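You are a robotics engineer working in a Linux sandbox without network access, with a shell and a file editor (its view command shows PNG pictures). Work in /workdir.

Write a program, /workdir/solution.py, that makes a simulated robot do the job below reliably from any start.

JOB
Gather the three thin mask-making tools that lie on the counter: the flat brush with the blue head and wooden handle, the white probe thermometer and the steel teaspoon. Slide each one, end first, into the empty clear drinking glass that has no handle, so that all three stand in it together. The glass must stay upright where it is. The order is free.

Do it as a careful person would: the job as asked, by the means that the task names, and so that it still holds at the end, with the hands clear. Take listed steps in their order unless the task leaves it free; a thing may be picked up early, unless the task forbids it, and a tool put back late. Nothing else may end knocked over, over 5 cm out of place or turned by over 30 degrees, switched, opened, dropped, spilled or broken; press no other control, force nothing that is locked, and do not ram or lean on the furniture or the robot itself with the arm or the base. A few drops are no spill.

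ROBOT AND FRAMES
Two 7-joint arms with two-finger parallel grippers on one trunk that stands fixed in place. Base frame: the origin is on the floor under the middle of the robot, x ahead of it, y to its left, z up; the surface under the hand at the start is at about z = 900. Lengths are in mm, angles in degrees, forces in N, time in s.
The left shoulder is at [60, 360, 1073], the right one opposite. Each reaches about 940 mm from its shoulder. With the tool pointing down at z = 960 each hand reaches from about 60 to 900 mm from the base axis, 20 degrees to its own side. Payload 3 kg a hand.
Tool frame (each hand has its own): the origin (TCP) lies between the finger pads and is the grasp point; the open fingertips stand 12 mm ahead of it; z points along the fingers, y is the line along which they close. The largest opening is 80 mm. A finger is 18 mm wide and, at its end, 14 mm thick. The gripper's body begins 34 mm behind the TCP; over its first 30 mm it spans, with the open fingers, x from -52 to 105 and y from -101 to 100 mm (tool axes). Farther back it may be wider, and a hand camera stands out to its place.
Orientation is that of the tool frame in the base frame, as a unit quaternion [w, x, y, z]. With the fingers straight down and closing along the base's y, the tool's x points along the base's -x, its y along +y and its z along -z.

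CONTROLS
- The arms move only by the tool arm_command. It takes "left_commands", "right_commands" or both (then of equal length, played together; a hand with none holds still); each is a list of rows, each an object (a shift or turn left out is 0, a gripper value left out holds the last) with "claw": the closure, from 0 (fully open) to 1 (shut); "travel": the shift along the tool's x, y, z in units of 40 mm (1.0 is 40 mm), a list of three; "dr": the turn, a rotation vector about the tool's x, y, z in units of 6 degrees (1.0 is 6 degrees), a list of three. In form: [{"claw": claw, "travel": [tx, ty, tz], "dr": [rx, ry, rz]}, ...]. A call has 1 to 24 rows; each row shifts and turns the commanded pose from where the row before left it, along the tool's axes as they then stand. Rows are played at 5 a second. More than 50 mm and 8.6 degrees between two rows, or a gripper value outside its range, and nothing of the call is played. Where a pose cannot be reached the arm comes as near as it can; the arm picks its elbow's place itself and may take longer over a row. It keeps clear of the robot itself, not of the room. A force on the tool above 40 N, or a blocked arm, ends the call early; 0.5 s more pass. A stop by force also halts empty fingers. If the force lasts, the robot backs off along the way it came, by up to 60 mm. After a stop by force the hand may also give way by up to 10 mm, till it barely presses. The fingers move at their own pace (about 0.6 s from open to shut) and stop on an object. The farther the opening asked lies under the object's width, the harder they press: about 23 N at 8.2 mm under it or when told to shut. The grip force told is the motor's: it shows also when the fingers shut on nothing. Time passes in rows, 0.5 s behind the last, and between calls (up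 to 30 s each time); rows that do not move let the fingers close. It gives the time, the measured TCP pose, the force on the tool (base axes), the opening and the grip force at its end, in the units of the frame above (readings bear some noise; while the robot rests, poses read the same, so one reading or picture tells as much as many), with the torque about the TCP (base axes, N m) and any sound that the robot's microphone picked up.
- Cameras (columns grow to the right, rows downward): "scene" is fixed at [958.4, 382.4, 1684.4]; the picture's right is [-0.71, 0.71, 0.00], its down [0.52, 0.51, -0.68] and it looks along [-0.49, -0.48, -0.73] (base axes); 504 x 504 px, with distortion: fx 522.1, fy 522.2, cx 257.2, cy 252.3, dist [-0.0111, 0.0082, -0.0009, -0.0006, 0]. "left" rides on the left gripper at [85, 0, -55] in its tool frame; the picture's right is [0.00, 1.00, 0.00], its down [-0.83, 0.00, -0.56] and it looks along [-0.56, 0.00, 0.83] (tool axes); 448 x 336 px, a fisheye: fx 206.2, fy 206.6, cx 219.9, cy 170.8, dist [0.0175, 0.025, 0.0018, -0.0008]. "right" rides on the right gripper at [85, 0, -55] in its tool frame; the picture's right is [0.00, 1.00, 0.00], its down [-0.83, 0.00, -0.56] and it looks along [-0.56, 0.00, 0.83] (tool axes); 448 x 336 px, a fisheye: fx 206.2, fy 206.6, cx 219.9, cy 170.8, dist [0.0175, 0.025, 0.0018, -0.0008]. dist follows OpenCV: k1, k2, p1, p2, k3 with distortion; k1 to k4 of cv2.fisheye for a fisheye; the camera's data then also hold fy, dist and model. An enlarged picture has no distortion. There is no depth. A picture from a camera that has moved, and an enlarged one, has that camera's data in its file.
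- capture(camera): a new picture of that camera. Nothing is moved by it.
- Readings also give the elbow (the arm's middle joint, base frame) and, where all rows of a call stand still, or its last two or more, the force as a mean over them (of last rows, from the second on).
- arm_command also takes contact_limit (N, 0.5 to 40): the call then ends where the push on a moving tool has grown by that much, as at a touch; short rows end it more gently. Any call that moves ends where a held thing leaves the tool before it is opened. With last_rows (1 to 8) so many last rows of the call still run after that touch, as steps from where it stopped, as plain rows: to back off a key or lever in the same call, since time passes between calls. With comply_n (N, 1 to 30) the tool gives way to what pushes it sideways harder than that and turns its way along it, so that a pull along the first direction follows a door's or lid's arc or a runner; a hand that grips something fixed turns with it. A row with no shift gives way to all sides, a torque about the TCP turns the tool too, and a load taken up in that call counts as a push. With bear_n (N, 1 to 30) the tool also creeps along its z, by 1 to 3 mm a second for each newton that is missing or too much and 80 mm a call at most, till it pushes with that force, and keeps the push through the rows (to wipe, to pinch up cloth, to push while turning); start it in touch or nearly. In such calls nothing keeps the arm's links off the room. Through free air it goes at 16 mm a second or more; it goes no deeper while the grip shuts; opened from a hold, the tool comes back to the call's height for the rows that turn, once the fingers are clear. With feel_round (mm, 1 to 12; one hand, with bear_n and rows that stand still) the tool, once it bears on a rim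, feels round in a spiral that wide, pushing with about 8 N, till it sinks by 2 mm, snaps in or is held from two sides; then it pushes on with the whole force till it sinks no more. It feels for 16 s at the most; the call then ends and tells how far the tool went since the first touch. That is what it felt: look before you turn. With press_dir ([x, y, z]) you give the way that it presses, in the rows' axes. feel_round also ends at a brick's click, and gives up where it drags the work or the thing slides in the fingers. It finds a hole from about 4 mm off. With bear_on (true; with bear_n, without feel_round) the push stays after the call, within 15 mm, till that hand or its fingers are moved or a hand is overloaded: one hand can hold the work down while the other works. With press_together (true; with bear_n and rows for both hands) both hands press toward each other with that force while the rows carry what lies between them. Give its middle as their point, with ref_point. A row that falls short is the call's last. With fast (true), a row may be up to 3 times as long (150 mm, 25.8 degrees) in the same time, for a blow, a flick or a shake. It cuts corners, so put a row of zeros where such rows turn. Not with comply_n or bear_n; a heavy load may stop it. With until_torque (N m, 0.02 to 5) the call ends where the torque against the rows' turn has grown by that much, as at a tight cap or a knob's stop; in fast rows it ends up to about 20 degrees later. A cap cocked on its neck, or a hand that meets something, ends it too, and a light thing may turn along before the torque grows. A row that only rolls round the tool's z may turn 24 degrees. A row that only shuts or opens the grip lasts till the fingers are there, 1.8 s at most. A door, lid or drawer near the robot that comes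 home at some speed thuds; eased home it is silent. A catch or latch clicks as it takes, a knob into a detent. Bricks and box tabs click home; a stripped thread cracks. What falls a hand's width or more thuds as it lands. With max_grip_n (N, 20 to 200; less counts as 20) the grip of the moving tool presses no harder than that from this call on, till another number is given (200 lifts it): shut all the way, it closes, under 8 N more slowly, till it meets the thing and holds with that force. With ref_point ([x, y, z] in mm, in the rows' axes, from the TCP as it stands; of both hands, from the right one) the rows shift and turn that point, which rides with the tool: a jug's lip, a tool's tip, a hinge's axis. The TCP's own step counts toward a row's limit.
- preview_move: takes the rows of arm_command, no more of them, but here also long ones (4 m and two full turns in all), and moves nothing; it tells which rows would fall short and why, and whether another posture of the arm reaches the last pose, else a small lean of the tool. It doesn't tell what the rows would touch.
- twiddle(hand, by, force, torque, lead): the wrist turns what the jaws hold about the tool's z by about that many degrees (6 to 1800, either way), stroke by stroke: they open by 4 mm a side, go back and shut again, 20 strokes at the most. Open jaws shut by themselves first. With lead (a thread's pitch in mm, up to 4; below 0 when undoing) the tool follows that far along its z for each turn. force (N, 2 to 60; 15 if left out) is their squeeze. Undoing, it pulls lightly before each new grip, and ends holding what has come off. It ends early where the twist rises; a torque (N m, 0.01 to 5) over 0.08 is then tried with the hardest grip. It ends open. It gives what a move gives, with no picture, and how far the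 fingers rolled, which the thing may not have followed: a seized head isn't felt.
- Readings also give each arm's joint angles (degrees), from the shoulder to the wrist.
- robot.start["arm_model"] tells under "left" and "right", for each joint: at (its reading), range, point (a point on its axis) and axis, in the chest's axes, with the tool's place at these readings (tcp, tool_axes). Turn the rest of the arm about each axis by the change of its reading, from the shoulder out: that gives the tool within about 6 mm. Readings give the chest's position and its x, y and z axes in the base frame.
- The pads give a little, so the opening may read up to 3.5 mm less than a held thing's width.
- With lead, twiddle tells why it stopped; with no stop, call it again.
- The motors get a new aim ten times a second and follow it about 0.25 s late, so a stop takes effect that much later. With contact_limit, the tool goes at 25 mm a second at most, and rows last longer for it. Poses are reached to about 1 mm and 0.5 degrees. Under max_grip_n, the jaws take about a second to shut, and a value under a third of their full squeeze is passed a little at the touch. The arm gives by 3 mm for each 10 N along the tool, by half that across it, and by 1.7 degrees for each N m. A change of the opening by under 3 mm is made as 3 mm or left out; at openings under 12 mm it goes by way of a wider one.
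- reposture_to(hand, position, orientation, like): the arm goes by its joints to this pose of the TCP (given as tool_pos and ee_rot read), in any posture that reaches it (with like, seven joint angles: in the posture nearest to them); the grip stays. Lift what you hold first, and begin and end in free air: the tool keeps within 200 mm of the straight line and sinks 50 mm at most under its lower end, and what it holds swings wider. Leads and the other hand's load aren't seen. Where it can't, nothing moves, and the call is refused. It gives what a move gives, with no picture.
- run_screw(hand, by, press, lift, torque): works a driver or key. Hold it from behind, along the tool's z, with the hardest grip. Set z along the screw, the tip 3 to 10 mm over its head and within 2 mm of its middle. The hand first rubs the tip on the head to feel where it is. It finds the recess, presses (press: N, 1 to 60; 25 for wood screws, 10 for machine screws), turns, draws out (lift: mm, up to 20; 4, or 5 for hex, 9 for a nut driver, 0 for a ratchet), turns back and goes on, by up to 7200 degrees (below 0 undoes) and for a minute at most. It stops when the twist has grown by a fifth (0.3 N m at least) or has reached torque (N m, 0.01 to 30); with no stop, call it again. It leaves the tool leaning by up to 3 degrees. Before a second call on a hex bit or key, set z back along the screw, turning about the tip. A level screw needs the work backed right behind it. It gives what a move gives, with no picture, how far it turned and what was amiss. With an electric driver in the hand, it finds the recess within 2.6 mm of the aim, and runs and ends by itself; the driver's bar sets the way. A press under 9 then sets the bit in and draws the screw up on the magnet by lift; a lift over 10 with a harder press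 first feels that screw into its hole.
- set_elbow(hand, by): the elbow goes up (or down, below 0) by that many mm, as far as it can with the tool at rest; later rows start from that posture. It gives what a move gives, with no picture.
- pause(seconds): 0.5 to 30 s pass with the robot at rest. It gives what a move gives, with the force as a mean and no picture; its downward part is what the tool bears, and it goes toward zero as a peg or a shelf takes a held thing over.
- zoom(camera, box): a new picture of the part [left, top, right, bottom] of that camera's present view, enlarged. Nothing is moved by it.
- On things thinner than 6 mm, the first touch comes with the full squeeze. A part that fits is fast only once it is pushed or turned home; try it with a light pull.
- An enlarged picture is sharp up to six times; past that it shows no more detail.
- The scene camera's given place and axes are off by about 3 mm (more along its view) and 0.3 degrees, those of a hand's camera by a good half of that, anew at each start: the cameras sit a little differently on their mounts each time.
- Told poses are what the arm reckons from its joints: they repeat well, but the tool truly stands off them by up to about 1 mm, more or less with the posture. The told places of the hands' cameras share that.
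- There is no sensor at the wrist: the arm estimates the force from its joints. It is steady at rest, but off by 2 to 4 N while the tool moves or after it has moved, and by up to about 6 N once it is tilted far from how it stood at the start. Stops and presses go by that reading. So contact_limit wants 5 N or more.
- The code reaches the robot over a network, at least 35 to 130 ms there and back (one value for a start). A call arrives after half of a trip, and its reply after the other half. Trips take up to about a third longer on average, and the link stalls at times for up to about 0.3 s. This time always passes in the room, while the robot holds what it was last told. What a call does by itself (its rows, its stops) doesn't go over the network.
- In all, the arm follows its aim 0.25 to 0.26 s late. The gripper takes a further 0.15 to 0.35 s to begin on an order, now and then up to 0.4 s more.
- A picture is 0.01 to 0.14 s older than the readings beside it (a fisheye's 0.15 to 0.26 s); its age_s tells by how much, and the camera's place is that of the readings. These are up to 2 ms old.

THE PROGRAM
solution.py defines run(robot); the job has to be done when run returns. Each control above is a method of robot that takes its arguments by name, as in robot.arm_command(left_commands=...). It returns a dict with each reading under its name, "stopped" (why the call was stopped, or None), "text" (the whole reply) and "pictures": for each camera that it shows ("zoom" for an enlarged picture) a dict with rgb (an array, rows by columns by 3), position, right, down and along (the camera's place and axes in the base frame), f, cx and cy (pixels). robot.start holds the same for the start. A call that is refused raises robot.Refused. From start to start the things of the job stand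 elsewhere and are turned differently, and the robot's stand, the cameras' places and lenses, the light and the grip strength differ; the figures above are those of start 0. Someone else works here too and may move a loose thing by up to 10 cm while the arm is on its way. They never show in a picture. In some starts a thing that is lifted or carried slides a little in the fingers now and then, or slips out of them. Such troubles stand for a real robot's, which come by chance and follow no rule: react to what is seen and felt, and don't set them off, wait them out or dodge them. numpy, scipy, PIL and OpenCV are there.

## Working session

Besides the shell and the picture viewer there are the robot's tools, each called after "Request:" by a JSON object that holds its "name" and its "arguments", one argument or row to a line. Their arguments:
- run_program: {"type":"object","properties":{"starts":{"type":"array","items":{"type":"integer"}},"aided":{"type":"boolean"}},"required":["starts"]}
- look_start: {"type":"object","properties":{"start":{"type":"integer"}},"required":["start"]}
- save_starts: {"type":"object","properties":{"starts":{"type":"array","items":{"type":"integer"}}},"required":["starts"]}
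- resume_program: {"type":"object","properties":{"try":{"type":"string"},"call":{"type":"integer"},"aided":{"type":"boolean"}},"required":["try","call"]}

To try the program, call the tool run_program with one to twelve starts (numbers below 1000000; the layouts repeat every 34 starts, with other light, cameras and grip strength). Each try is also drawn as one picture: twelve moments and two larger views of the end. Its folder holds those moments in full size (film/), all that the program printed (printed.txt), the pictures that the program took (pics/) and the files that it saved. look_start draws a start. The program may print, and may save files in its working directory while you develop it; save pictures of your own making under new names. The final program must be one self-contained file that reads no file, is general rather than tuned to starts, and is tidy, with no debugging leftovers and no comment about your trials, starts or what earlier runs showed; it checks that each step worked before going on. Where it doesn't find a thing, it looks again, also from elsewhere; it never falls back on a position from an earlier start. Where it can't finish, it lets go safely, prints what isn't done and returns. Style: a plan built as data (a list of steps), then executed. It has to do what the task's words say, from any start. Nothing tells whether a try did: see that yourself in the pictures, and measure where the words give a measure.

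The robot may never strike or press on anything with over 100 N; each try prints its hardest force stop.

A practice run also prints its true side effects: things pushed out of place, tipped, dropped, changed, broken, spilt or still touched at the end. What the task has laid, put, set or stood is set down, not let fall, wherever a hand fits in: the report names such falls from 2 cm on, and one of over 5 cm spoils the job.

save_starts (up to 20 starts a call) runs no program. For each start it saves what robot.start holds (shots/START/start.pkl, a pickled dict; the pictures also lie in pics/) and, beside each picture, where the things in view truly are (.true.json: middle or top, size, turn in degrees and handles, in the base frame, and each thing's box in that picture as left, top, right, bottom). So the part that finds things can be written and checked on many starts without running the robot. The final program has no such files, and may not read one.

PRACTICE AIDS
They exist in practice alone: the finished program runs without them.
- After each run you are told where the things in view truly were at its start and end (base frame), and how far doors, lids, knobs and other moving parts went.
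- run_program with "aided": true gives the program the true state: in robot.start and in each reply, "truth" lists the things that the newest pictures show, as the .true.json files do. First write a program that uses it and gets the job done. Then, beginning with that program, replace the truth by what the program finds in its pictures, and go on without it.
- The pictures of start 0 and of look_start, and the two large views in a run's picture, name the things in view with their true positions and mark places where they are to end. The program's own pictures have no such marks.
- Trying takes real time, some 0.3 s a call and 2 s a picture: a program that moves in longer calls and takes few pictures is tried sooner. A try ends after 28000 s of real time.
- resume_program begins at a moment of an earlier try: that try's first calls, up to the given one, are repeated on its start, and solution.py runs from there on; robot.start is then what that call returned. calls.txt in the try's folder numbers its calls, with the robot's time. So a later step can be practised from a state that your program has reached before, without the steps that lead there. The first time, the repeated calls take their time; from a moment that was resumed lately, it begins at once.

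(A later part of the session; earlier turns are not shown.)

```bash
cd /workdir; ls; wc -l src/* dev/*; for s in 0 1 2 3 5 6; do echo "== $s"; grep . runs/009_start$s/printed.txt | cut -c1-220 | head -60; done
```

```text
dev
pics
runs
shots
solution.py
src
start0
     118 src/a_base.py
     103 src/b_things.py
     125 src/c_arm.py
      56 src/d1_camera.py
     235 src/e_plan.py
      51 src/f_body.py
     203 src/g_job.py
      41 dev/base0.py
      72 dev/fake_eyes.py
      59 dev/g_try.py
      47 dev/g_try2.py
      29 dev/geo.py
   10127 dev/m_left_0.png
    9601 dev/m_left_1.png
    8289 dev/m_left_2.png
    9738 dev/m_right_0.png
    9622 dev/m_right_1.png
    8471 dev/m_right_2.png
   15928 dev/m_scene_0.png
   15880 dev/m_scene_1.png
   12598 dev/m_scene_2.png
      13 dev/mm.py
      11 dev/mont.py
      48 dev/o1.txt
      45 dev/o2.txt
      14 dev/summ.py
      10 dev/t1.py
      15 dev/t2.py
      15 dev/t3.py
      26 dev/truthlib.py
    9160 dev/v.png
       6 dev/wrap.py
  110756 total
== 0
Trouble: the fingers did not shut on the teaspoon
  held teasp l x=50 end=-1 cam=1 slant=-0 roll=0 c=0.0 d [ 1.  1. -0.] dtilt 19 dyaw 0 w 27.0
  held teasp l x=50 end=-1 cam=1 slant=-0 roll=0 c=0.0 d [0. 0. 0.] dtilt -4 dyaw 0 w 26.6
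  in glass teasp [ 9. -3. 69.] [910.0, 1027.0]
  held flat  r x=53 end=-1 cam=1 slant=20 roll=0 c=1.7 d [-1. -0.  1.] dtilt 1 dyaw 0 w 35.7
  held flat  r x=53 end=-1 cam=1 slant=20 roll=0 c=1.7 d [-7. -0. -3.] dtilt 2 dyaw 11 w 35.3
  in glass teasp [24. -8. 71.] [911.0, 1032.0]
  in glass flat  [ 4. 34. 98.] [909.0, 1087.0]
  held probe r x=-60 end=1 cam=1 slant=10 roll=0 c=0.8 d [-0.  1. -0.] dtilt 0 dyaw 0 w 23.6
  held probe r x=-60 end=1 cam=1 slant=10 roll=0 c=0.8 d [ 4.  0. -6.] dtilt 2 dyaw 3 w 23.2
  in glass teasp [24. -7. 71.] [910.0, 1032.0]
  in glass flat  [ 4. 34. 98.] [910.0, 1087.0]
  in glass probe [-29.  10.  88.] [904.0, 1072.0]
Done: all three tools stand in the glass.
== 1
  held teasp l x=50 end=-1 cam=1 slant=-0 roll=0 c=0.0 d [-1. -1. -1.] dtilt 1 dyaw 1 w 27.3
  held teasp l x=50 end=-1 cam=1 slant=-0 roll=0 c=0.0 d [-2. -1. -0.] dtilt 0 dyaw 2 w 27.3
  GLASS MOVED [-5.  1.  0.]
  in glass teasp [ 7. -9. 69.] [910.0, 1028.0]
  held flat  l x=53 end=-1 cam=-1 slant=10 roll=0 c=0.9 d [ 0. -1. -1.] dtilt 0 dyaw 0 w 35.4
  held flat  l x=53 end=-1 cam=-1 slant=10 roll=0 c=0.9 d [-3.  0.  0.] dtilt 0 dyaw -1 w 35.4
  GLASS MOVED [ 2. -1.  0.]
  in glass teasp [  5. -12.  69.] [910.0, 1028.0]
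  in glass flat  [-30.   6.  99.] [904.0, 1094.0]
  held probe l x=-80 end=1 cam=1 slant=20 roll=0 c=2.7 d [-1. -0. -2.] dtilt 1 dyaw 0 w 23.2
  held probe l x=-80 end=1 cam=1 slant=20 roll=0 c=2.7 d [-1. -0. -1.] dtilt 0 dyaw 0 w 23.2
  in glass teasp [  4. -13.  69.] [909.0, 1030.0]
  in glass flat  [-30.   6.  99.] [904.0, 1094.0]
  in glass probe [31. -8. 89.] [904.0, 1074.0]
Done: all three tools stand in the glass.
== 2
Trouble: the fingers did not shut on the teaspoon
  held teasp l x=50 end=-1 cam=1 slant=-0 roll=0 c=0.0 d [0. 1. 0.] dtilt 13 dyaw -1 w 26.7
  held teasp l x=50 end=-1 cam=1 slant=-0 roll=0 c=0.0 d [-1.  0.  0.] dtilt 3 dyaw -1 w 26.7
  in glass teasp [12.  2. 69.] [908.0, 1030.0]
  held flat  r x=53 end=-1 cam=1 slant=20 roll=0 c=1.7 d [ 0. -0.  0.] dtilt 0 dyaw 0 w 35.7
  held flat  r x=53 end=-1 cam=1 slant=20 roll=0 c=1.7 d [-0. -2.  1.] dtilt 0 dyaw 0 w 35.7
  in glass teasp [12.  3. 69.] [908.0, 1030.0]
  in glass flat  [-18.  28.  98.] [908.0, 1089.0]
  held probe r x=-60 end=1 cam=1 slant=20 roll=0 c=1.7 d [0. 0. 0.] dtilt 0 dyaw 0 w 23.4
  held probe r x=-60 end=1 cam=1 slant=20 roll=0 c=1.7 d [0. 0. 1.] dtilt -1 dyaw -1 w 23.4
  in glass teasp [12.  3. 69.] [908.0, 1030.0]
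  in glass flat  [-21.  28.  97.] [910.0, 1085.0]
  in glass probe [-29. -13.  89.] [908.0, 1070.0]
Done: all three tools stand in the glass.
== 3
  held teasp l x=50 end=-1 cam=1 slant=-0 roll=0 c=0.0 d [ 1. -0.  0.] dtilt 1 dyaw 0 w 27.4
  held teasp l x=50 end=-1 cam=1 slant=-0 roll=0 c=0.0 d [-0. -0. -1.] dtilt 1 dyaw 0 w 27.4
  in glass teasp [10.  2. 69.] [909.0, 1029.0]
  held flat  r x=53 end=-1 cam=1 slant=30 roll=0 c=2.5 d [ 0.  0. -0.] dtilt 0 dyaw 0 w 35.4
  held flat  r x=53 end=-1 cam=1 slant=30 roll=0 c=2.5 d [ 1.  1. -1.] dtilt 0 dyaw -1 w 35.4
  in glass teasp [12.  5. 69.] [909.0, 1029.0]
  in glass flat  [-19.  28.  98.] [909.0, 1087.0]
  held probe r x=-60 end=1 cam=1 slant=30 roll=0 c=2.5 d [ 0.  0. -0.] dtilt 1 dyaw -1 w 23.2
  held probe r x=-60 end=1 cam=1 slant=30 roll=0 c=2.5 d [ 0. -0. -0.] dtilt 0 dyaw 1 w 23.2
  in glass teasp [12.  5. 69.] [909.0, 1029.0]
  in glass flat  [-19.  28.  98.] [909.0, 1087.0]
  in glass probe [  0. -31.  88.] [904.0, 1072.0]
Done: all three tools stand in the glass.
== 5
  TOOL MOVED teaspoon [ 1. 70.  0.] -98.0
  TOOL MOVED teaspoon [0. 7. 0.] -98.0
  held teasp l x=50 end=-1 cam=1 slant=20 roll=0 c=2.9 d [-0.  0.  1.] dtilt 1 dyaw 0 w 27.6
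  held teasp l x=50 end=-1 cam=1 slant=20 roll=0 c=2.9 d [ 0. -0. -0.] dtilt 0 dyaw 0 w 27.6
  in glass teasp [ 4. 10. 69.] [908.0, 1029.0]
  held flat  r x=-75 end=1 cam=-1 slant=20 roll=0 c=9.7 d [-1. -1. -0.] dtilt 1 dyaw -1 w 16.8
  held flat  r x=-75 end=1 cam=-1 slant=20 roll=0 c=9.7 d [-0. -0. -0.] dtilt 0 dyaw 0 w 16.8
  in glass teasp [ 3. 11. 69.] [909.0, 1029.0]
  in glass flat  [-33.  -9. 112.] [912.0, 1112.0]
  held probe r x=-80 end=1 cam=1 slant=0 roll=11 c=6.5 d [ 1.  0. -0.] dtilt 0 dyaw 1 w 24.1
  held probe r x=-80 end=1 cam=1 slant=0 roll=11 c=6.5 d [ 0. -0. -0.] dtilt 0 dyaw 2 w 24.1
Trouble: the probe thermometer did not go down into the glass: stopped in row 14 (right hand): the force on the tool changed by as much as was asked; the commanded pose now lies on the row's line, as far along as the too
Not done: probe thermometer
== 6
  held teasp l x=50 end=-1 cam=-1 slant=10 roll=0 c=0.8 d [-1. -1. -1.] dtilt 1 dyaw 0 w 27.4
  held teasp l x=50 end=-1 cam=-1 slant=10 roll=0 c=0.8 d [-1.  0. -1.] dtilt 0 dyaw 0 w 27.4
  in glass teasp [ 5.  9. 69.] [908.0, 1029.0]
  held flat  r x=53 end=-1 cam=1 slant=20 roll=0 c=1.7 d [ 0.  0. -0.] dtilt 0 dyaw -1 w 35.5
Trouble: stopped in row 8 (right hand): the held thing left the tool; the commanded pose is now the measured one
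Not done: flat brush, probe thermometer
```

```bash
cd /workdir; cat src/a_base.py src/b_things.py
```

```text
"""Stand the flat brush, the probe thermometer and the teaspoon in the drinking glass.

Lengths are in mm and angles in degrees. A pose is a 4 x 4 matrix in the base frame.
"""
from dataclasses import dataclass, field
from itertools import product

import cv2
import numpy as np
from scipy import ndimage, optimize
from scipy.spatial import cKDTree
from scipy.spatial.transform import Rotation

TOP = 900.0
UP = np.array([0.0, 0.0, 1.0])
DOWN = np.diag([-1.0, 1.0, -1.0])
SIDES = {"left": 1, "right": -1}


class Trouble(Exception):
    """A step did not work out."""


# ---------------------------------------------------------------- geometry

def turn(vector):
    """Rotation matrices for rotation vectors in degrees."""
    vector = np.asarray(vector, float)
    flat = Rotation.from_rotvec(vector.reshape(-1, 3), degrees=True).as_matrix()
    return flat.reshape(vector.shape + (3,))


def about(axis, angle):
    return turn(np.asarray(angle, float)[..., None] * np.eye(3)["xyz".index(axis)])


def turn_of(matrix):
    """Rotation vectors in degrees for rotation matrices."""
    flat = Rotation.from_matrix(matrix.reshape(-1, 3, 3)).as_rotvec(degrees=True)
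    return flat.reshape(matrix.shape[:-1])


def pose(rotation=np.eye(3), position=(0, 0, 0)):
    rotation, position = np.asarray(rotation, float), np.asarray(position, float)
    out = np.zeros(np.broadcast_shapes(rotation.shape[:-2], position.shape[:-1]) + (4, 4))
    out[..., :3, :3], out[..., :3, 3], out[..., 3, 3] = rotation, position, 1
    return out


def shifted(poses, shift):
    return pose(poses[..., :3, :3], poses[..., :3, 3] + shift)


def backed(poses, distance):
    """Hand poses drawn back along their fingers."""
    return shifted(poses, -distance * poses[..., :3, 2])


def place(poses, points):
    """Points given in the poses' own axes, in the base frame."""
    return points @ np.swapaxes(poses[..., :3, :3], -1, -2) + poses[..., None, :3, 3]


def length(vectors):
    return np.sqrt(np.einsum("...i,...i", vectors, vectors))


def unit(vectors):
    return vectors / np.maximum(length(vectors), 1e-9)[..., None]


def heading(vectors):
    return np.degrees(np.arctan2(vectors[..., 1], vectors[..., 0]))


def wrapped(angle):
    return (angle + 180) % 360 - 180


def circle(radius, count, height=0.0):
    angles = np.linspace(0, 2 * np.pi, count, endpoint=False)
    return np.stack([radius * np.cos(angles), radius * np.sin(angles), np.full(count, height)], -1)


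def balls(points, radius):
    return np.concatenate([points, np.broadcast_to(radius, points.shape[:-1])[..., None]], -1)


def swing_twist(rotation):
    """A hand's orientation as a swing away from pointing down, after a twist about the vertical."""
    along = rotation[..., 2]
    tilt = np.degrees(np.arccos(np.clip(-along[..., 2], -1, 1)))
    swing = unit(np.cross(along, UP)) * tilt[..., None]
    return swing, heading((turn(-swing) @ rotation @ DOWN)[..., 0])


def between(first, last, share, laps=0):
    """Poses at these shares of the way; laps adds whole turns to the twist."""
    share = np.asarray(share, float)
    (swing0, twist0), (swing1, twist1) = swing_twist(first[..., :3, :3]), swing_twist(last[..., :3, :3])
    twist = twist0[..., None] + (wrapped(twist1 - twist0) + 360 * laps)[..., None] * share

    def mix(a, b):
        return a[..., None, :] + (b - a)[..., None, :] * share[:, None]

    return pose(turn(mix(swing0, swing1)) @ about("z", twist) @ DOWN, mix(first[..., :3, 3], last[..., :3, 3]))


def refined(way, step, angle):
    """The way with poses put in between, so that no step is longer than given."""
    out = [way[:1]]
    for first, last in zip(way[:-1], way[1:]):
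        span = max(length(last[:3, 3] - first[:3, 3]) / step,
                   length(turn_of(first[:3, :3].T @ last[:3, :3])) / angle)
        count = max(1, int(np.ceil(span)))
        out.append(between(first, last, np.arange(1, count + 1) / count))
    return np.concatenate(out)


# ---------------------------------------------------------------- the things

GLASS_FLOOR, GLASS_HEIGHT, GLASS_WALL = 11.0, 92.0, 2.6
GLASS_INSIDE = (32.0, 36.4)
RIM_RADIUS, RIM_HEIGHT = 37.7, 91.0


@dataclass
class Tool:
    """A tool in its own axes: x along it to the working end, z up from the counter it lies on."""
    name: str
    sections: list      # x, half width, bottom, top
    holds: list         # x of a grip, the end (+1 or -1) that then goes into the glass, how much worse than the best
    shifts: list        # x of further grips, good for moving it on the counter
    rolls: tuple        # how far the hand may lean sideways when it grips
    skews: tuple = (0,)  # how far it may be turned from square across

    def __post_init__(self):
        self.sections = np.array(self.sections, float)
        self.half = self.sections[-1, 0]
        rows = []
        for x in np.linspace(2 - self.half, self.half - 2, int(self.half / 2.5)):
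            width, bottom, top = self.section(x)
            radius = max(1.7, min(width, (top - bottom) / 2, self.half - abs(x)))
            spread = max(0.0, width - radius)
            across = np.linspace(-spread, spread, 1 + int(np.ceil(spread / 4.5))) if spread > 1 else [0.0]
            rows += [(x, y, (bottom + top) / 2, radius) for y in across]
        self.balls = np.array(rows)

    def section(self, x):
        return [np.interp(x, self.sections[:, 0], column) for column in self.sections[:, 1:].T]

    def spine(self, x):
        _, bottom, top = self.section(x)
        return np.stack([x, np.zeros_like(x), (bottom + top) / 2], -1)

    def tip(self, end):
        return self.spine(np.array(end * self.half))

    def width(self, x):
        """What the pads meet when they shut at x."""
        return 2 * self.section(x + np.linspace(-8, 8, 9))[0].max()

    def at(self, poses):
        return balls(place(poses, self.balls[:, :3]), self.balls[:, 3])


SPOON = Tool("teaspoon",
             [(-70, 2, 1.5, 3.5), (-66, 4.9, 1, 3.2), (-55, 4.7, 0, 2.3), (-40, 4.1, 2, 4.3), (-20, 3.2, 5.3, 7.6),
              (0, 2.4, 8.8, 11), (18, 1.8, 11.5, 14), (25, 3, 11, 13), (30, 7.5, 7, 12), (38, 12.5, 2, 12),
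              (48, 14, 0, 11), (58, 12, 2, 11), (66, 7, 6, 10), (70, 2, 8, 10)],
             holds=[(50, -1, 0)], shifts=[-25], rolls=(0, -4, 4), skews=(0, -14, 14))
BRUSH = Tool("flat brush",
             [(-103, 2.5, 1, 9), (-100, 6.5, 0.5, 9.5), (-95, 8.5, 0.5, 9.5), (-10, 8.5, 0.5, 9.5), (20, 10.2, 0.5, 9.5),
              (45.5, 13, 0.5, 9.5), (46, 17.5, 0, 11), (61, 17.5, 0, 11), (62, 16.7, 1, 10), (103, 16.7, 1, 10)],
             holds=[(53, -1, 0), (-50, 1, 8), (-75, 1, 8)], shifts=[-20, 10], rolls=(0, -5, 5))
THERMOMETER = Tool("probe thermometer",
                   [(-98, 9, 2, 13), (-95, 12, 0, 15), (-26, 12, 0, 15), (-23.2, 9, 2, 13), (-23, 5.5, 2, 13),
                    (-11.2, 3.5, 4, 11), (-11, 1.75, 5.7, 9.3), (98, 1.75, 5.7, 9.3)],
                   holds=[(-60, 1, 0), (-42, 1, 1), (-80, 1, 1), (30, -1, 12), (55, -1, 13)], shifts=[5],
                   rolls=(0, -6, 6, -11, 11))
TOOLS = {tool.name: tool for tool in (SPOON, BRUSH, THERMOMETER)}


def glass_inside(height):
    return np.interp(height, (GLASS_FLOOR, GLASS_HEIGHT), GLASS_INSIDE)


def wall_gap(tool_balls):
    """Least distance from the glass's wall; the balls are given from the middle of its foot."""
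    radius, height = np.hypot(tool_balls[..., 0], tool_balls[..., 1]), tool_balls[..., 2]
    inward = glass_inside(height) - radius
    over_rim = np.hypot(np.maximum(np.abs(inward + GLASS_WALL / 2) - GLASS_WALL / 2, 0), height - GLASS_HEIGHT)
    return (np.where(height < GLASS_HEIGHT, inward, over_rim) - tool_balls[..., 3]).min(-1)


NOTHING = np.zeros((0, 4))
GLASS_BALLS = np.concatenate([balls(circle(RIM_RADIUS, 40, RIM_HEIGHT - 1), 2.0)]
                             + [balls(circle(glass_inside(z) - 5, 14, z), 9.0) for z in (12, 30, 48, 64, 79)])


@dataclass
class World:
    """What the robot knows of the counter."""
    glass: np.ndarray = None                        # the middle of its foot
    lying: dict = field(default_factory=dict)       # tool's name: pose on the counter
    standing: dict = field(default_factory=dict)    # tool's name: pose in the glass
    clutter: np.ndarray = field(default_factory=NOTHING.copy)  # balls that cover everything else
    idle_arm: dict = field(default_factory=dict)    # working side: balls that cover the other arm
    edge: np.ndarray = None                         # the counter's front edge: x = edge[0] + edge[1] * y

    def inside_edge(self, points):
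        return points[..., 0] - self.edge[0] - self.edge[1] * points[..., 1]

    def obstacles(self, side, tool=None):
        """Balls that cover all that this side's arm must not touch when it works with this tool."""
        parts = [self.clutter, self.idle_arm.get(side, NOTHING)]
        parts += [TOOLS[name].at(at) for name, at in {**self.lying, **self.standing}.items() if TOOLS[name] is not tool]
        if self.glass is not None:
            parts.append(GLASS_BALLS + np.append(self.glass, 0))
        return np.concatenate(parts)
```

```bash
cd /workdir; cat src/c_arm.py src/d1_camera.py src/f_body.py
```

```text
# ---------------------------------------------------------------- the arm's model

ELBOW, STRETCHED = 3, 28.0
CAMERA = pose(about("y", -34.4), (85, 0, -55))
FINGER_BOXES = [((-9, 0, -6), (9, 14, 12)), ((-10, 4, -20), (10, 22, -6)), ((-11, 10, -35), (11, 26, -18))]
HAND_BOXES = [((-20, -102, -125), (20, 102, -34)), ((-53, -17, -84), (-27, 17, -45)),
              ((75, -16, -84), (109, 16, -50)), ((20, -12, -98), (80, 12, -68)),
              ((-46, -90, -150), (46, 90, -108)), ((-48, -48, -265), (48, 48, -108))]
HAND_BALLS = np.array([(0, -55, -65, 70), (0, 55, -65, 70), (0, -40, -10, 35), (0, 40, -10, 35), (80, 0, -70, 40),
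                       (0, 0, -140, 80), (0, 0, -220, 70)], float)
HAND_CORNERS = np.array([corner for box in HAND_BOXES for corner in product(*zip(*box))], float)


def hand_gap(hands, opening, obstacles):
    """Least distance from the hand, at each of these poses, to obstacle balls."""
    flat = hands.reshape(-1, 4, 4).astype(np.float32)
    gaps = np.full(len(flat), 99.0, np.float32)
    middles = flat[:, :3, 3] - 100 * flat[:, :3, 2]
    side = np.array([0, opening / 2, 0])
    boxes = np.array([np.array(box) + side for box in FINGER_BOXES] + HAND_BOXES, np.float32)
    for lo in range(0, len(flat), 512):
        part = slice(lo, lo + 512)
        near = length(obstacles[:, :3].astype(np.float32) - middles[part, None]) < 225 + obstacles[:, 3]
        which, ball = np.nonzero(near)
        which += lo
        local = np.einsum("ni,nij->nj", obstacles[ball, :3].astype(np.float32) - flat[which, :3, 3], flat[which, :3, :3])
        local[:, 1] = np.abs(local[:, 1])
        least = np.full(len(local), 999, np.float32)
        for low, high in boxes:
            least = np.minimum(least, length(np.maximum(np.maximum(low - local, local - high), 0)))
        np.minimum.at(gaps, which, least - obstacles[ball, 3].astype(np.float32))
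    return gaps.reshape(hands.shape[:-2])


def hand_height(hands):
    """How far the hand's body is above the counter."""
    return (hands[..., 2, :3] @ HAND_CORNERS.T).min(-1) + hands[..., 2, 3] - TOP


def ball_gap(these, those):
    """Least distance between each set of balls in these and the balls in those."""
    flat = these.reshape((-1,) + these.shape[-2:]).astype(np.float32)
    gaps = np.full(len(flat), 99.0)
    if len(flat) == 0:
        return gaps.reshape(these.shape[:-2])
    reach = those[:, 3:] + flat[..., 3].max() + 60
    near = (those[:, :3] > flat[..., :3].min((0, 1)) - reach) & (those[:, :3] < flat[..., :3].max((0, 1)) + reach)
    those = those[near.all(1)]
    for radius in np.unique(np.ceil(those[:, 3])):
        tree = cKDTree(those[np.ceil(those[:, 3]) == radius, :3])
        apart = tree.query(flat[..., :3], distance_upper_bound=radius + flat[..., 3].max() + 60)[0]
        gaps = np.minimum(gaps, (apart - flat[..., 3]).min(1) - radius)
    return gaps.reshape(these.shape[:-2])


class ArmModel:
    """The joints of one arm, worked out for many postures at once."""

    def __init__(self, start, side):
        model = start["arm_model"][side]
        chest = pose(np.array(start["chest axes"]).T, start["chest position"])
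        self.rest = np.array(model["at"], float)
        self.low, self.high = np.array(model["range"], float).T
        self.low[ELBOW] = STRETCHED
        self.points = place(chest, np.array(model["point"], float))
        self.axes = unit(np.array(model["axis"], float) @ chest[:3, :3].T)
        self.hand = chest @ pose(np.array(model["tool_axes"]).T, model["tcp"])
        self.cross = np.swapaxes(np.cross(self.axes[:, None], np.eye(3)), 1, 2)
        self.shoulder = self.points[0]

    def forward(self, joints):
        """The hand's poses, and the places and axes of the joints."""
        angles = np.radians(joints - self.rest)[..., None, None]
        turns = np.eye(3) + np.sin(angles) * self.cross + (1 - np.cos(angles)) * (self.cross @ self.cross)
        rotation, point = np.eye(3), self.points[0]
        points, axes = np.empty((2,) + joints.shape + (3,))
        for i, following in enumerate([*self.points[1:], self.hand[:3, 3]]):
            rotation = rotation @ turns[..., i, :, :]
            points[..., i, :], axes[..., i, :] = point, rotation @ self.axes[i]
            point = point + rotation @ (following - self.points[i])
        return pose(rotation @ self.hand[:3, :3], point), points, axes

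    def follow(self, joints, ways):
        """Joint angles along each way, and by how much each way is missed at the worst."""
        joints = np.broadcast_to(joints, (len(ways), 7)).copy()
        track, miss = [], np.zeros(len(ways))
        for goal in np.swapaxes(ways, 0, 1):
            for attempt in range(3):
                hand, points, axes = self.forward(joints)
                twist = np.cross(np.swapaxes(hand[:, :3, :3], 1, 2), np.swapaxes(goal[:, :3, :3], 1, 2)).sum(1) / 2
                error = np.concatenate([goal[:, :3, 3] - hand[:, :3, 3], 250 * twist], 1)
                jacobian = np.concatenate([np.cross(axes, hand[:, None, :3, 3] - points), 250 * axes], 2)
                square = np.swapaxes(jacobian, 1, 2) @ jacobian + 100 * np.eye(6)
                change = np.degrees(jacobian @ np.linalg.solve(square, error[..., None]))[..., 0]
                joints = np.clip(joints + np.clip(change, -25, 25), self.low, self.high)
            miss = np.maximum(miss, length(error))
            track.append(joints)
        return np.stack(track, 1), miss

    def slack(self, joints):
        """How far the joints are from their ends."""
        return np.minimum(joints - self.low, self.high - joints).min(-1)

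    def reach(self, ways):
        """Like follow, but setting out for each way from an easy posture that faces it."""
        ends = ways[:, -1]
        facing = heading(ends[:, :3, 3] - 150 * ends[:, :3, 2] - self.shoulder)
        joints = np.tile([0.0, 10, 0, 100, 0, 70, (self.low[6] + self.high[6]) / 2], (len(ways), 1))
        joints[:, 0] = facing * np.sign(self.axes[0, 2])
        lead_in = between(self.forward(joints)[0], ways[:, 0], np.arange(1, 9) / 8)
        return self.follow(self.follow(joints, lead_in)[0][:, -1], ways)

    def links(self, joints):
        """Balls that cover the arm from the elbow to the wrist."""
        points = self.forward(joints)[1]
        shares = np.linspace(0, 1, 6)[:, None]
        centres = points[..., [ELBOW], :] * (1 - shares) + points[..., [ELBOW + 1], :] * shares
        return balls(centres, np.array([90.0, 75, 70, 75, 80, 90]))

    def cover(self, joints):
        """Balls that cover the arm and its hand."""
        hand = self.forward(joints)[0]
        return np.concatenate([self.links(joints), balls(place(hand, HAND_BALLS[:, :3]), HAND_BALLS[:, 3])])


# ---------------------------------------------------------------- cameras

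def project(picture, points):
    """Pixels (column, row) of points in a picture; points behind the camera land far outside."""
    axes = np.array([picture["right"], picture["down"], picture["along"]], np.float32)
    x, y, z = np.moveaxis((points - picture["position"]).astype(np.float32) @ axes.T, -1, 0)
    if picture.get("model") == "fisheye":
        off_axis = np.hypot(x, y) + 1e-6
        angle = np.arctan2(off_axis, z)
        scale = angle * np.polyval([*picture["dist"][::-1], 1], np.minimum(angle, 1.6) ** 2) / off_axis
    else:
        scale = 1 / np.maximum(z, 1e-3)
        if "dist" in picture:
            scale = scale * np.polyval([*picture["dist"][1::-1], 1], np.minimum((x * x + y * y) * scale ** 2, 1))
    return np.stack([picture["cx"] + picture["f"] * x * scale,
                     picture["cy"] + picture.get("fy", picture["f"]) * y * scale], -1).astype(np.float32)


def aimed(position, target):
    """The hand's pose that puts its camera at a position, looking at a target."""
    along = unit(np.asarray(target) - position)
    rotation = about("z", heading(along)) @ about("y", -np.degrees(np.arccos(-along[2]))) @ DOWN
    return pose(rotation, position) @ np.linalg.inv(CAMERA)


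class Cameras:
    """Takes enlarged pictures of places on the counter."""

    def __init__(self, body, arms):
        self.body, self.arms = body, arms
        self.lenses = body.robot.start["pictures"]

    def robot_shape(self):
        return {side: (self.body.hand(side), self.body.opening(side), arm.links(self.body.joints(side)))
                for side, arm in self.arms.items()}

    def shoot(self, camera, centre, radius):
        """A view of a ball round this centre, as far as the camera has it in sight; None where it has not."""
        lens = dict(self.lenses[camera])
        if camera in SIDES:
            mount = self.body.hand(camera) @ CAMERA
            lens.update(position=mount[:3, 3], right=mount[:3, 1], down=-mount[:3, 0], along=mount[:3, 2])
        size = np.array(lens["rgb"].shape[1::-1])
        half = min(lens["f"] * np.arctan(radius / length(centre - lens["position"])), 0.45 * size.min())
        middle = project(lens, centre)
        if (middle < -0.6 * half).any() or (middle > size + 0.6 * half).any():
            return None
        middle = np.clip(middle, half + 1, size - half - 1)
        box = [int(value) for value in (*(middle - half), *(middle + half))]
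        return View(camera, self.body.call("zoom", camera=camera, box=box)["pictures"]["zoom"], self.robot_shape())

    def views(self, cameras, centres, radius):
        shots = (self.shoot(camera, np.asarray(centre, float), radius) for camera in cameras for centre in centres)
        return [view for view in shots if view is not None]


# ---------------------------------------------------------------- the robot's controls

class Body:
    """The robot's controls, in poses."""

    def __init__(self, robot):
        self.robot = robot
        self.reading = dict(robot.start)

    def call(self, control, **arguments):
        try:
            reply = getattr(self.robot, control)(**arguments)
        except self.robot.Refused as refusal:
            raise Trouble(f"{control} was refused: {refusal}") from refusal
        self.reading.update(reply)
        return reply

    def hand(self, side):
        w, x, y, z = self.reading[f"{side}_ee_rot"]
        return pose(Rotation.from_quat([x, y, z, w]).as_matrix(), self.reading[f"{side}_tool_pos"])

    def joints(self, side):
        return np.array(self.reading[f"{side}_joint angles"], float)

    def opening(self, side):
        return self.reading[f"{side}_gripper_width"]

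    def move(self, side, way, step=35.0, angle=7.0, **options):
        """Take the hand through these poses at an even pace; tells why it stopped early, if it did."""
        way = refined(np.concatenate([self.hand(side)[None], np.reshape(way, (-1, 4, 4))]), step / 8, angle / 8)
        steps = np.linalg.inv(way[:-1]) @ way[1:]
        progress = np.cumsum(np.maximum(length(steps[:, :3, 3]) / step, length(turn_of(steps[:, :3, :3])) / angle))
        count = int(np.ceil(progress[-1] + 0.01))
        marks = np.searchsorted(progress, np.arange(1, count) / count * progress[-1]) + 1
        way = way[[0, *marks, -1]]
        for first in range(0, count, 24):
            part = np.concatenate([self.hand(side)[None], way[first + 1:first + 25]])
            rows = [{"travel": (row[:3, 3] / 40).tolist(), "dr": (turn_of(row[:3, :3]) / 6).tolist()}
                    for row in np.linalg.inv(part[:-1]) @ part[1:]]
            stopped = self.call("arm_command", **{f"{side}_commands": rows}, **options)["stopped"]
            if stopped:
                return stopped
            off = np.linalg.inv(self.hand(side)) @ part[-1]
            if length(off[:3, 3]) > 8 or length(turn_of(off[:3, :3])) > 4:
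                return "the arm fell short"
        return None

    def open_to(self, side, width):
        self.call("arm_command", **{f"{side}_commands": [{"claw": float(np.clip(1 - width / 80, 0, 1))}]})
```

```bash
cd /workdir; cat src/e_plan.py
```

```text
# ---------------------------------------------------------------- planning grips and ways

HOVER = 70.0
FINGER_ROOM = 9.0
TIP_CLEARANCE = 1.5
UNFIT = 1e6


def shortfall(value, least, ample, weight):
    """A cost that sets in under an ample value and rules out anything under the least."""
    return np.where(value < least, UNFIT, weight * np.clip((ample - value) / (ample - least), 0, 1) ** 2)


@dataclass
class Grip:
    side: str
    tool: Tool
    x: float            # where along the tool
    end: int            # the end that goes into the glass
    hand: np.ndarray    # the hand's pose in the tool's axes
    cost: float

    @property
    def width(self):
        return self.tool.width(self.x)

    @property
    def opening(self):
        return self.width + 2 * FINGER_ROOM

    @property
    def load(self):
        """The tool's balls in the hand's axes."""
        return self.tool.at(np.linalg.inv(self.hand))


def grips_of(tool, side, holds):
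    """The ways to pinch a lying tool: camera ahead or behind, fingers upright or slanted toward the leading end."""
    slants = [(1, slant) for slant in (-12, 0, 10, 20, 30)] + [(-1, slant) for slant in (-12, 0, 10, 20)]
    for (x, end, cost), (camera, slant), roll, skew in product(holds, slants, tool.rolls, tool.skews):
        rotation = about("z", skew) @ about("x", roll) @ about("y", -end * slant) @ about("z", 180 * (camera * end > 0)) @ DOWN
        tips = np.array(list(product((-9, 9), np.array([-1, 1]) * (tool.width(x) / 2 + FINGER_ROOM + 14), [12])))
        height = TIP_CLEARANCE - (tips @ rotation.T)[:, 2].min()
        middle = tool.spine(np.array(x))
        hand = pose(rotation, middle + rotation[:, 2] * (height - middle[2]) / rotation[2, 2])
        yield Grip(side, tool, x, end, hand, cost + abs(slant) / 12 + abs(roll) / 2 + abs(skew) / 2)


def stands_of(tool, end):
    """Poses of a tool with this end on the glass's floor, leaning toward +x, and how much lean each lacks."""
    leans, feet = np.arange(0, 40, 2.0), np.arange(0, 30, 1.5)
    found = []
    for spin, aside in product(range(0, 360, 30), (-14, -7, 0, 7, 14)):
        rotation = about("y", leans) @ about("z", spin) @ about("y", 90 * end)
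        poses = pose(rotation[:, None], np.stack([-feet, np.full_like(feet, aside), 0 * feet], -1) - (rotation @ tool.tip(end))[:, None])
        cover = tool.at(poses)
        lift = GLASS_FLOOR - (cover[..., 2] - cover[..., 3]).min(-1)
        poses[..., 2, 3] += lift
        cover[..., 2] += lift[..., None]
        fits = wall_gap(cover) >= 3
        most = np.nonzero(fits.any(1))[0].max(initial=-1)
        found += [(poses[i, np.nonzero(fits[i])[0][-1]], leans[i]) for i in (most, most - 3, most - 7) if i >= 0 and fits[i].any()]
    leans = np.array([lean for _, lean in found])
    return np.array([at for at, _ in found]), leans.max() - leans


def slides_to(tool, end, stands):
    """Ways of a tool from over the glass's mouth down to these stands, from the middle of the glass's foot."""
    tip = place(stands, tool.tip(end)[None])[:, 0]
    axis = -end * stands[:, :3, 0]
    lean = np.degrees(np.arccos(np.clip(axis[:, 2], -1, 1)))
    rotation = turn(unit(np.cross(axis, UP)) * np.minimum(lean, 7)[:, None]) @ stands[:, :3, :3]
    near = tip * [0.8, 0.8, 1] + 10 * UP
    over = tip - unit(axis * [1, 1, 0]) * np.einsum("ni,ni->n", tip, unit(axis * [1, 1, 0]))[:, None]
    over = (over + 12 * axis) * [0.8, 0.8, 0] + (GLASS_HEIGHT + 22) * UP
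    tips = over[:, None] + np.linspace(0, 1, 8)[:, None] * (near - over)[:, None]
    down = pose(rotation[:, None], tips - (rotation @ tool.tip(end))[:, None])
    return np.concatenate([down, stands[:, None]], 1)


class Planner:
    """Chooses grips, stands and ways that keep clear of everything known and of the joints' ends."""

    def __init__(self, start, world):
        self.arms = {side: ArmModel(start, side) for side in SIDES}
        self.world = world
        self.stands = {}

    def arm_cost(self, side, followed, obstacles, least_slack=5):
        joints, miss = followed
        arm = self.arms[side]
        links = arm.links(joints[:, ::2])
        gap = np.minimum(ball_gap(links, obstacles), (links[..., 2] - links[..., 3]).min(-1) - TOP).min(-1)
        return (shortfall(arm.slack(joints).min(1), least_slack, 30, 8) + shortfall(gap, 5, 40, 4) + UNFIT * (miss > 1))

    def pick_costs(self, grips, lies):
        """What it costs to come down on a tool that lies so with each grip; all are of one hand."""
        obstacles = self.world.obstacles(grips[0].side, grips[0].tool)
        hands = lies @ np.array([grip.hand for grip in grips])
        ways = np.stack([backed(hands, distance) for distance in (HOVER, HOVER / 2, 0)], 1)
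        gaps = np.array([hand_gap(way, grip.opening, obstacles).min() for way, grip in zip(ways, grips)])
        return (shortfall(gaps, 6, 25, 10) + shortfall(hand_height(hands), 12, 20, 1)
                + self.arm_cost(grips[0].side, self.arms[grips[0].side].reach(ways), obstacles))

    def picks(self, tool, lies, holds):
        """The grips that can take a tool that lies so, the best first."""
        grips = []
        for side in SIDES:
            options = list(grips_of(tool, side, holds))
            for grip, cost in zip(options, self.pick_costs(options, lies)):
                grip.cost += cost
            grips += [grip for grip in options if grip.cost < UNFIT]
        return sorted(grips, key=lambda grip: grip.cost)

    def slides(self, tool, end):
        """Ways of a tool into the glass that pass what is in it and round it, with their costs."""
        if (tool.name, end) not in self.stands:
            stands, lacking = stands_of(tool, end)
            ways = slides_to(tool, end, stands)
            costs = lacking / 3 + shortfall(wall_gap(tool.at(ways[:, :-1])).min(1), 4, 10, 3)
            self.stands[tool.name, end] = ways[costs < UNFIT], costs[costs < UNFIT]
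        ways, costs = self.stands[tool.name, end]
        headings = np.arange(0, 360, 15.0)
        ways = (pose(about("z", headings), self.world.glass)[:, None, None] @ ways).reshape(-1, *ways.shape[1:])
        costs = np.tile(costs, len(headings))
        final = tool.at(ways[:, -1])
        costs = costs + shortfall(ball_gap(final, self.world.clutter), 8, 30, 6)
        costs = costs + self.hindrance(tool, place(ways[:, -1], tool.tip(-end)[None])[:, 0])
        if self.world.standing:
            inmates = np.concatenate([TOOLS[name].at(at) for name, at in self.world.standing.items()])
            gap = ball_gap(final, inmates)
            for step in range(ways.shape[1] - 1):
                hopeful = gap > -1
                gap[hopeful] = np.minimum(gap[hopeful], ball_gap(tool.at(ways[hopeful, step]), inmates))
            costs = costs + shortfall(gap, -1, 12, 25)
        return ways[costs < UNFIT], costs[costs < UNFIT]

    def hindrance(self, tool, tops):
        """How much a standing tool's top would be in the way of fetching the others."""
        cost = np.zeros(len(tops))
        outward = tops - self.world.glass
        stature = np.clip((outward[:, 2] - 110) / 50, 0, 1)
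        for name, lies in self.world.lying.items():
            if name != tool.name:
                cost += shortfall(length((tops - lies[:3, 3])[:, :2]), 0, 200, 12)
                shoulder = min((arm.shoulder for arm in self.arms.values()), key=lambda point: length(point - lies[:3, 3]))
                cost += 4 * np.maximum(0, np.cos(np.radians(heading(outward) - heading(shoulder - self.world.glass))))
        return cost * stature

    def insertions(self, grip, slides, limit=120):
        """Those of these slides that the hand can make with this grip, with their costs, the best first."""
        ways, costs = slides
        hands = ways[:, -1] @ grip.hand
        arm, obstacles = self.arms[grip.side], self.world.obstacles(grip.side, grip.tool)
        tilt = np.degrees(np.arccos(np.clip(-hands[:, 2, 2], -1, 1)))
        wrist = hands[:, :3, 3] - 217 * hands[:, :3, 2] - arm.shoulder
        costs = (costs + shortfall(-tilt, -95, -45, 8) + shortfall(-length(wrist), -800, -680, 6)
                 + shortfall(hand_height(hands), 15, 40, 4))
        order = np.argsort(costs)[:12 * limit]
        order = order[costs[order] < UNFIT]
        costs = costs[order] + shortfall(hand_gap(hands[order], grip.opening, obstacles), 6, 25, 10)
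        best = np.argsort(costs)[:limit]
        best = best[costs[best] < UNFIT]
        if len(best) == 0:
            return []
        ways, costs = ways[order[best]] @ grip.hand, costs[best]
        away = np.stack([backed(ways[:, -1], distance) for distance in (20, 45)], 1)
        gap = np.minimum(hand_gap(ways[:, :-1:2], grip.width, obstacles).min(1), hand_gap(away, grip.opening, obstacles).min(1))
        costs = costs + shortfall(gap, 6, 20, 4)
        costs = costs + self.arm_cost(grip.side, arm.reach(np.concatenate([ways[:, ::4], away[:, 1:]], 1)), obstacles)
        return [(costs[i], ways[i] @ np.linalg.inv(grip.hand)) for i in np.argsort(costs) if costs[i] < UNFIT]

    def best_grip(self, tool, lies, budget=40):
        """The grip that takes a tool best from where it lies into the glass, with the whole cost."""
        slides, best, best_cost = {}, None, UNFIT
        for grip in self.picks(tool, lies, tool.holds)[:budget]:
            if grip.cost >= best_cost:
                break
            if grip.end not in slides:
                slides[grip.end] = self.slides(tool, grip.end)
            for cost, _ in self.insertions(grip, slides[grip.end])[:1]:
                if grip.cost + cost < best_cost:
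                    best, best_cost = grip, grip.cost + cost
        return best, best_cost

    def resting_places(self, grip):
        """Free places on the counter where the held tool can be laid and taken well again, the best first."""
        arm, obstacles = self.arms[grip.side], self.world.obstacles(grip.side, grip.tool)
        spots = np.array(list(product(np.arange(560, 760, 40), np.arange(-450, 451, 50), [TOP])), float)
        places = pose(about("z", np.arange(0, 360, 30.0))[:, None], spots).reshape(-1, 4, 4)
        cover = grip.tool.at(places)
        costs = (shortfall(ball_gap(cover, obstacles), 30, 59, 6) + length(places[:, :3, 3] - self.world.glass) / 60
                 + shortfall(self.world.inside_edge(cover[..., :3]).min(-1), 20, 70, 6)
                 + shortfall(length(places[:, :3, 3] - self.world.glass), 150, 260, 12)
                 + shortfall(hand_gap(places @ grip.hand, grip.opening, obstacles), 15, 50, 6)
                 + length((places[:, :3, 3] - arm.shoulder)[:, :2]) / 60)
        order = np.argsort(costs)[:200]
        ways = np.stack([backed(places[order] @ grip.hand, distance) for distance in (HOVER, 0)], 1)
        costs = costs[order] + self.arm_cost(grip.side, arm.reach(ways), obstacles)
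        return [places[order[i]] for i in np.argsort(costs) if costs[i] < UNFIT]

    def transit(self, side, joints, first, last, opening, obstacles, load=None):
        """The best way through free air between two poses of a hand, or None."""
        arm = self.arms[side]
        inward = unit((arm.shoulder - (first[:3, 3] + last[:3, 3]) / 2) * [1, 1, 0])
        ways, costs = [], []
        for rise, pull, lap in product((0, 50, 110, 180), (0, -70, 90, 200), (0, -1, 1)):
            level = max(first[2, 3], last[2, 3]) + rise
            begin = shifted(first, UP * min(level - first[2, 3], 1.5 * rise))
            end = shifted(last, UP * min(level - last[2, 3], rise))
            shares = np.arange(1, 25) / 24
            across = shifted(between(begin, end, shares, lap), np.sin(np.pi * shares)[:, None] * pull * inward)
            short = np.arange(1, 5) / 4
            ways.append(np.concatenate([between(first, begin, short), across, between(end, last, short)]))
            costs.append(rise / 40 + abs(pull) / 60 + 3 * abs(lap))
        ways, costs = np.array(ways), np.array(costs)
        ends = np.array([first, last])

        def clear(gaps, gaps_at_ends, ample):
            """Clearance is asked for as soon as the hand is away from the ends of its way."""
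            away = length(ways[:, :, None, :3, 3] - ends[:, :3, 3]).clip(0, 90) / 90
            wanted = (np.minimum(gaps_at_ends, ample) * (1 - away) + ample * away).min(-1)
            return shortfall((gaps - wanted).min(1), -0.65 * ample, 0, 10) + UNFIT * (gaps.min(1) < min(3, gaps_at_ends.min() - 1))

        costs += clear(hand_gap(ways, opening, obstacles), hand_gap(ends, opening, obstacles), 40)
        costs += clear(hand_height(ways), hand_height(ends), 60)
        if load is not None:
            carried, at_ends = (balls(place(hands, load[:, :3]), load[:, 3]) for hands in (ways, ends))
            costs += clear(ball_gap(carried, obstacles), ball_gap(at_ends, obstacles), 30)
            costs += clear(carried[..., 2].min(-1) - TOP, at_ends[..., 2].min(-1) - TOP, 40)
            costs += np.clip(80 - self.world.inside_edge(carried[..., :3].mean(-2)), 0, None).mean(1) / 5
        costs += self.arm_cost(side, arm.follow(joints, ways), obstacles, min(2, arm.slack(joints) - 1))
        return ways[costs.argmin()] if costs.min() < UNFIT else None
```

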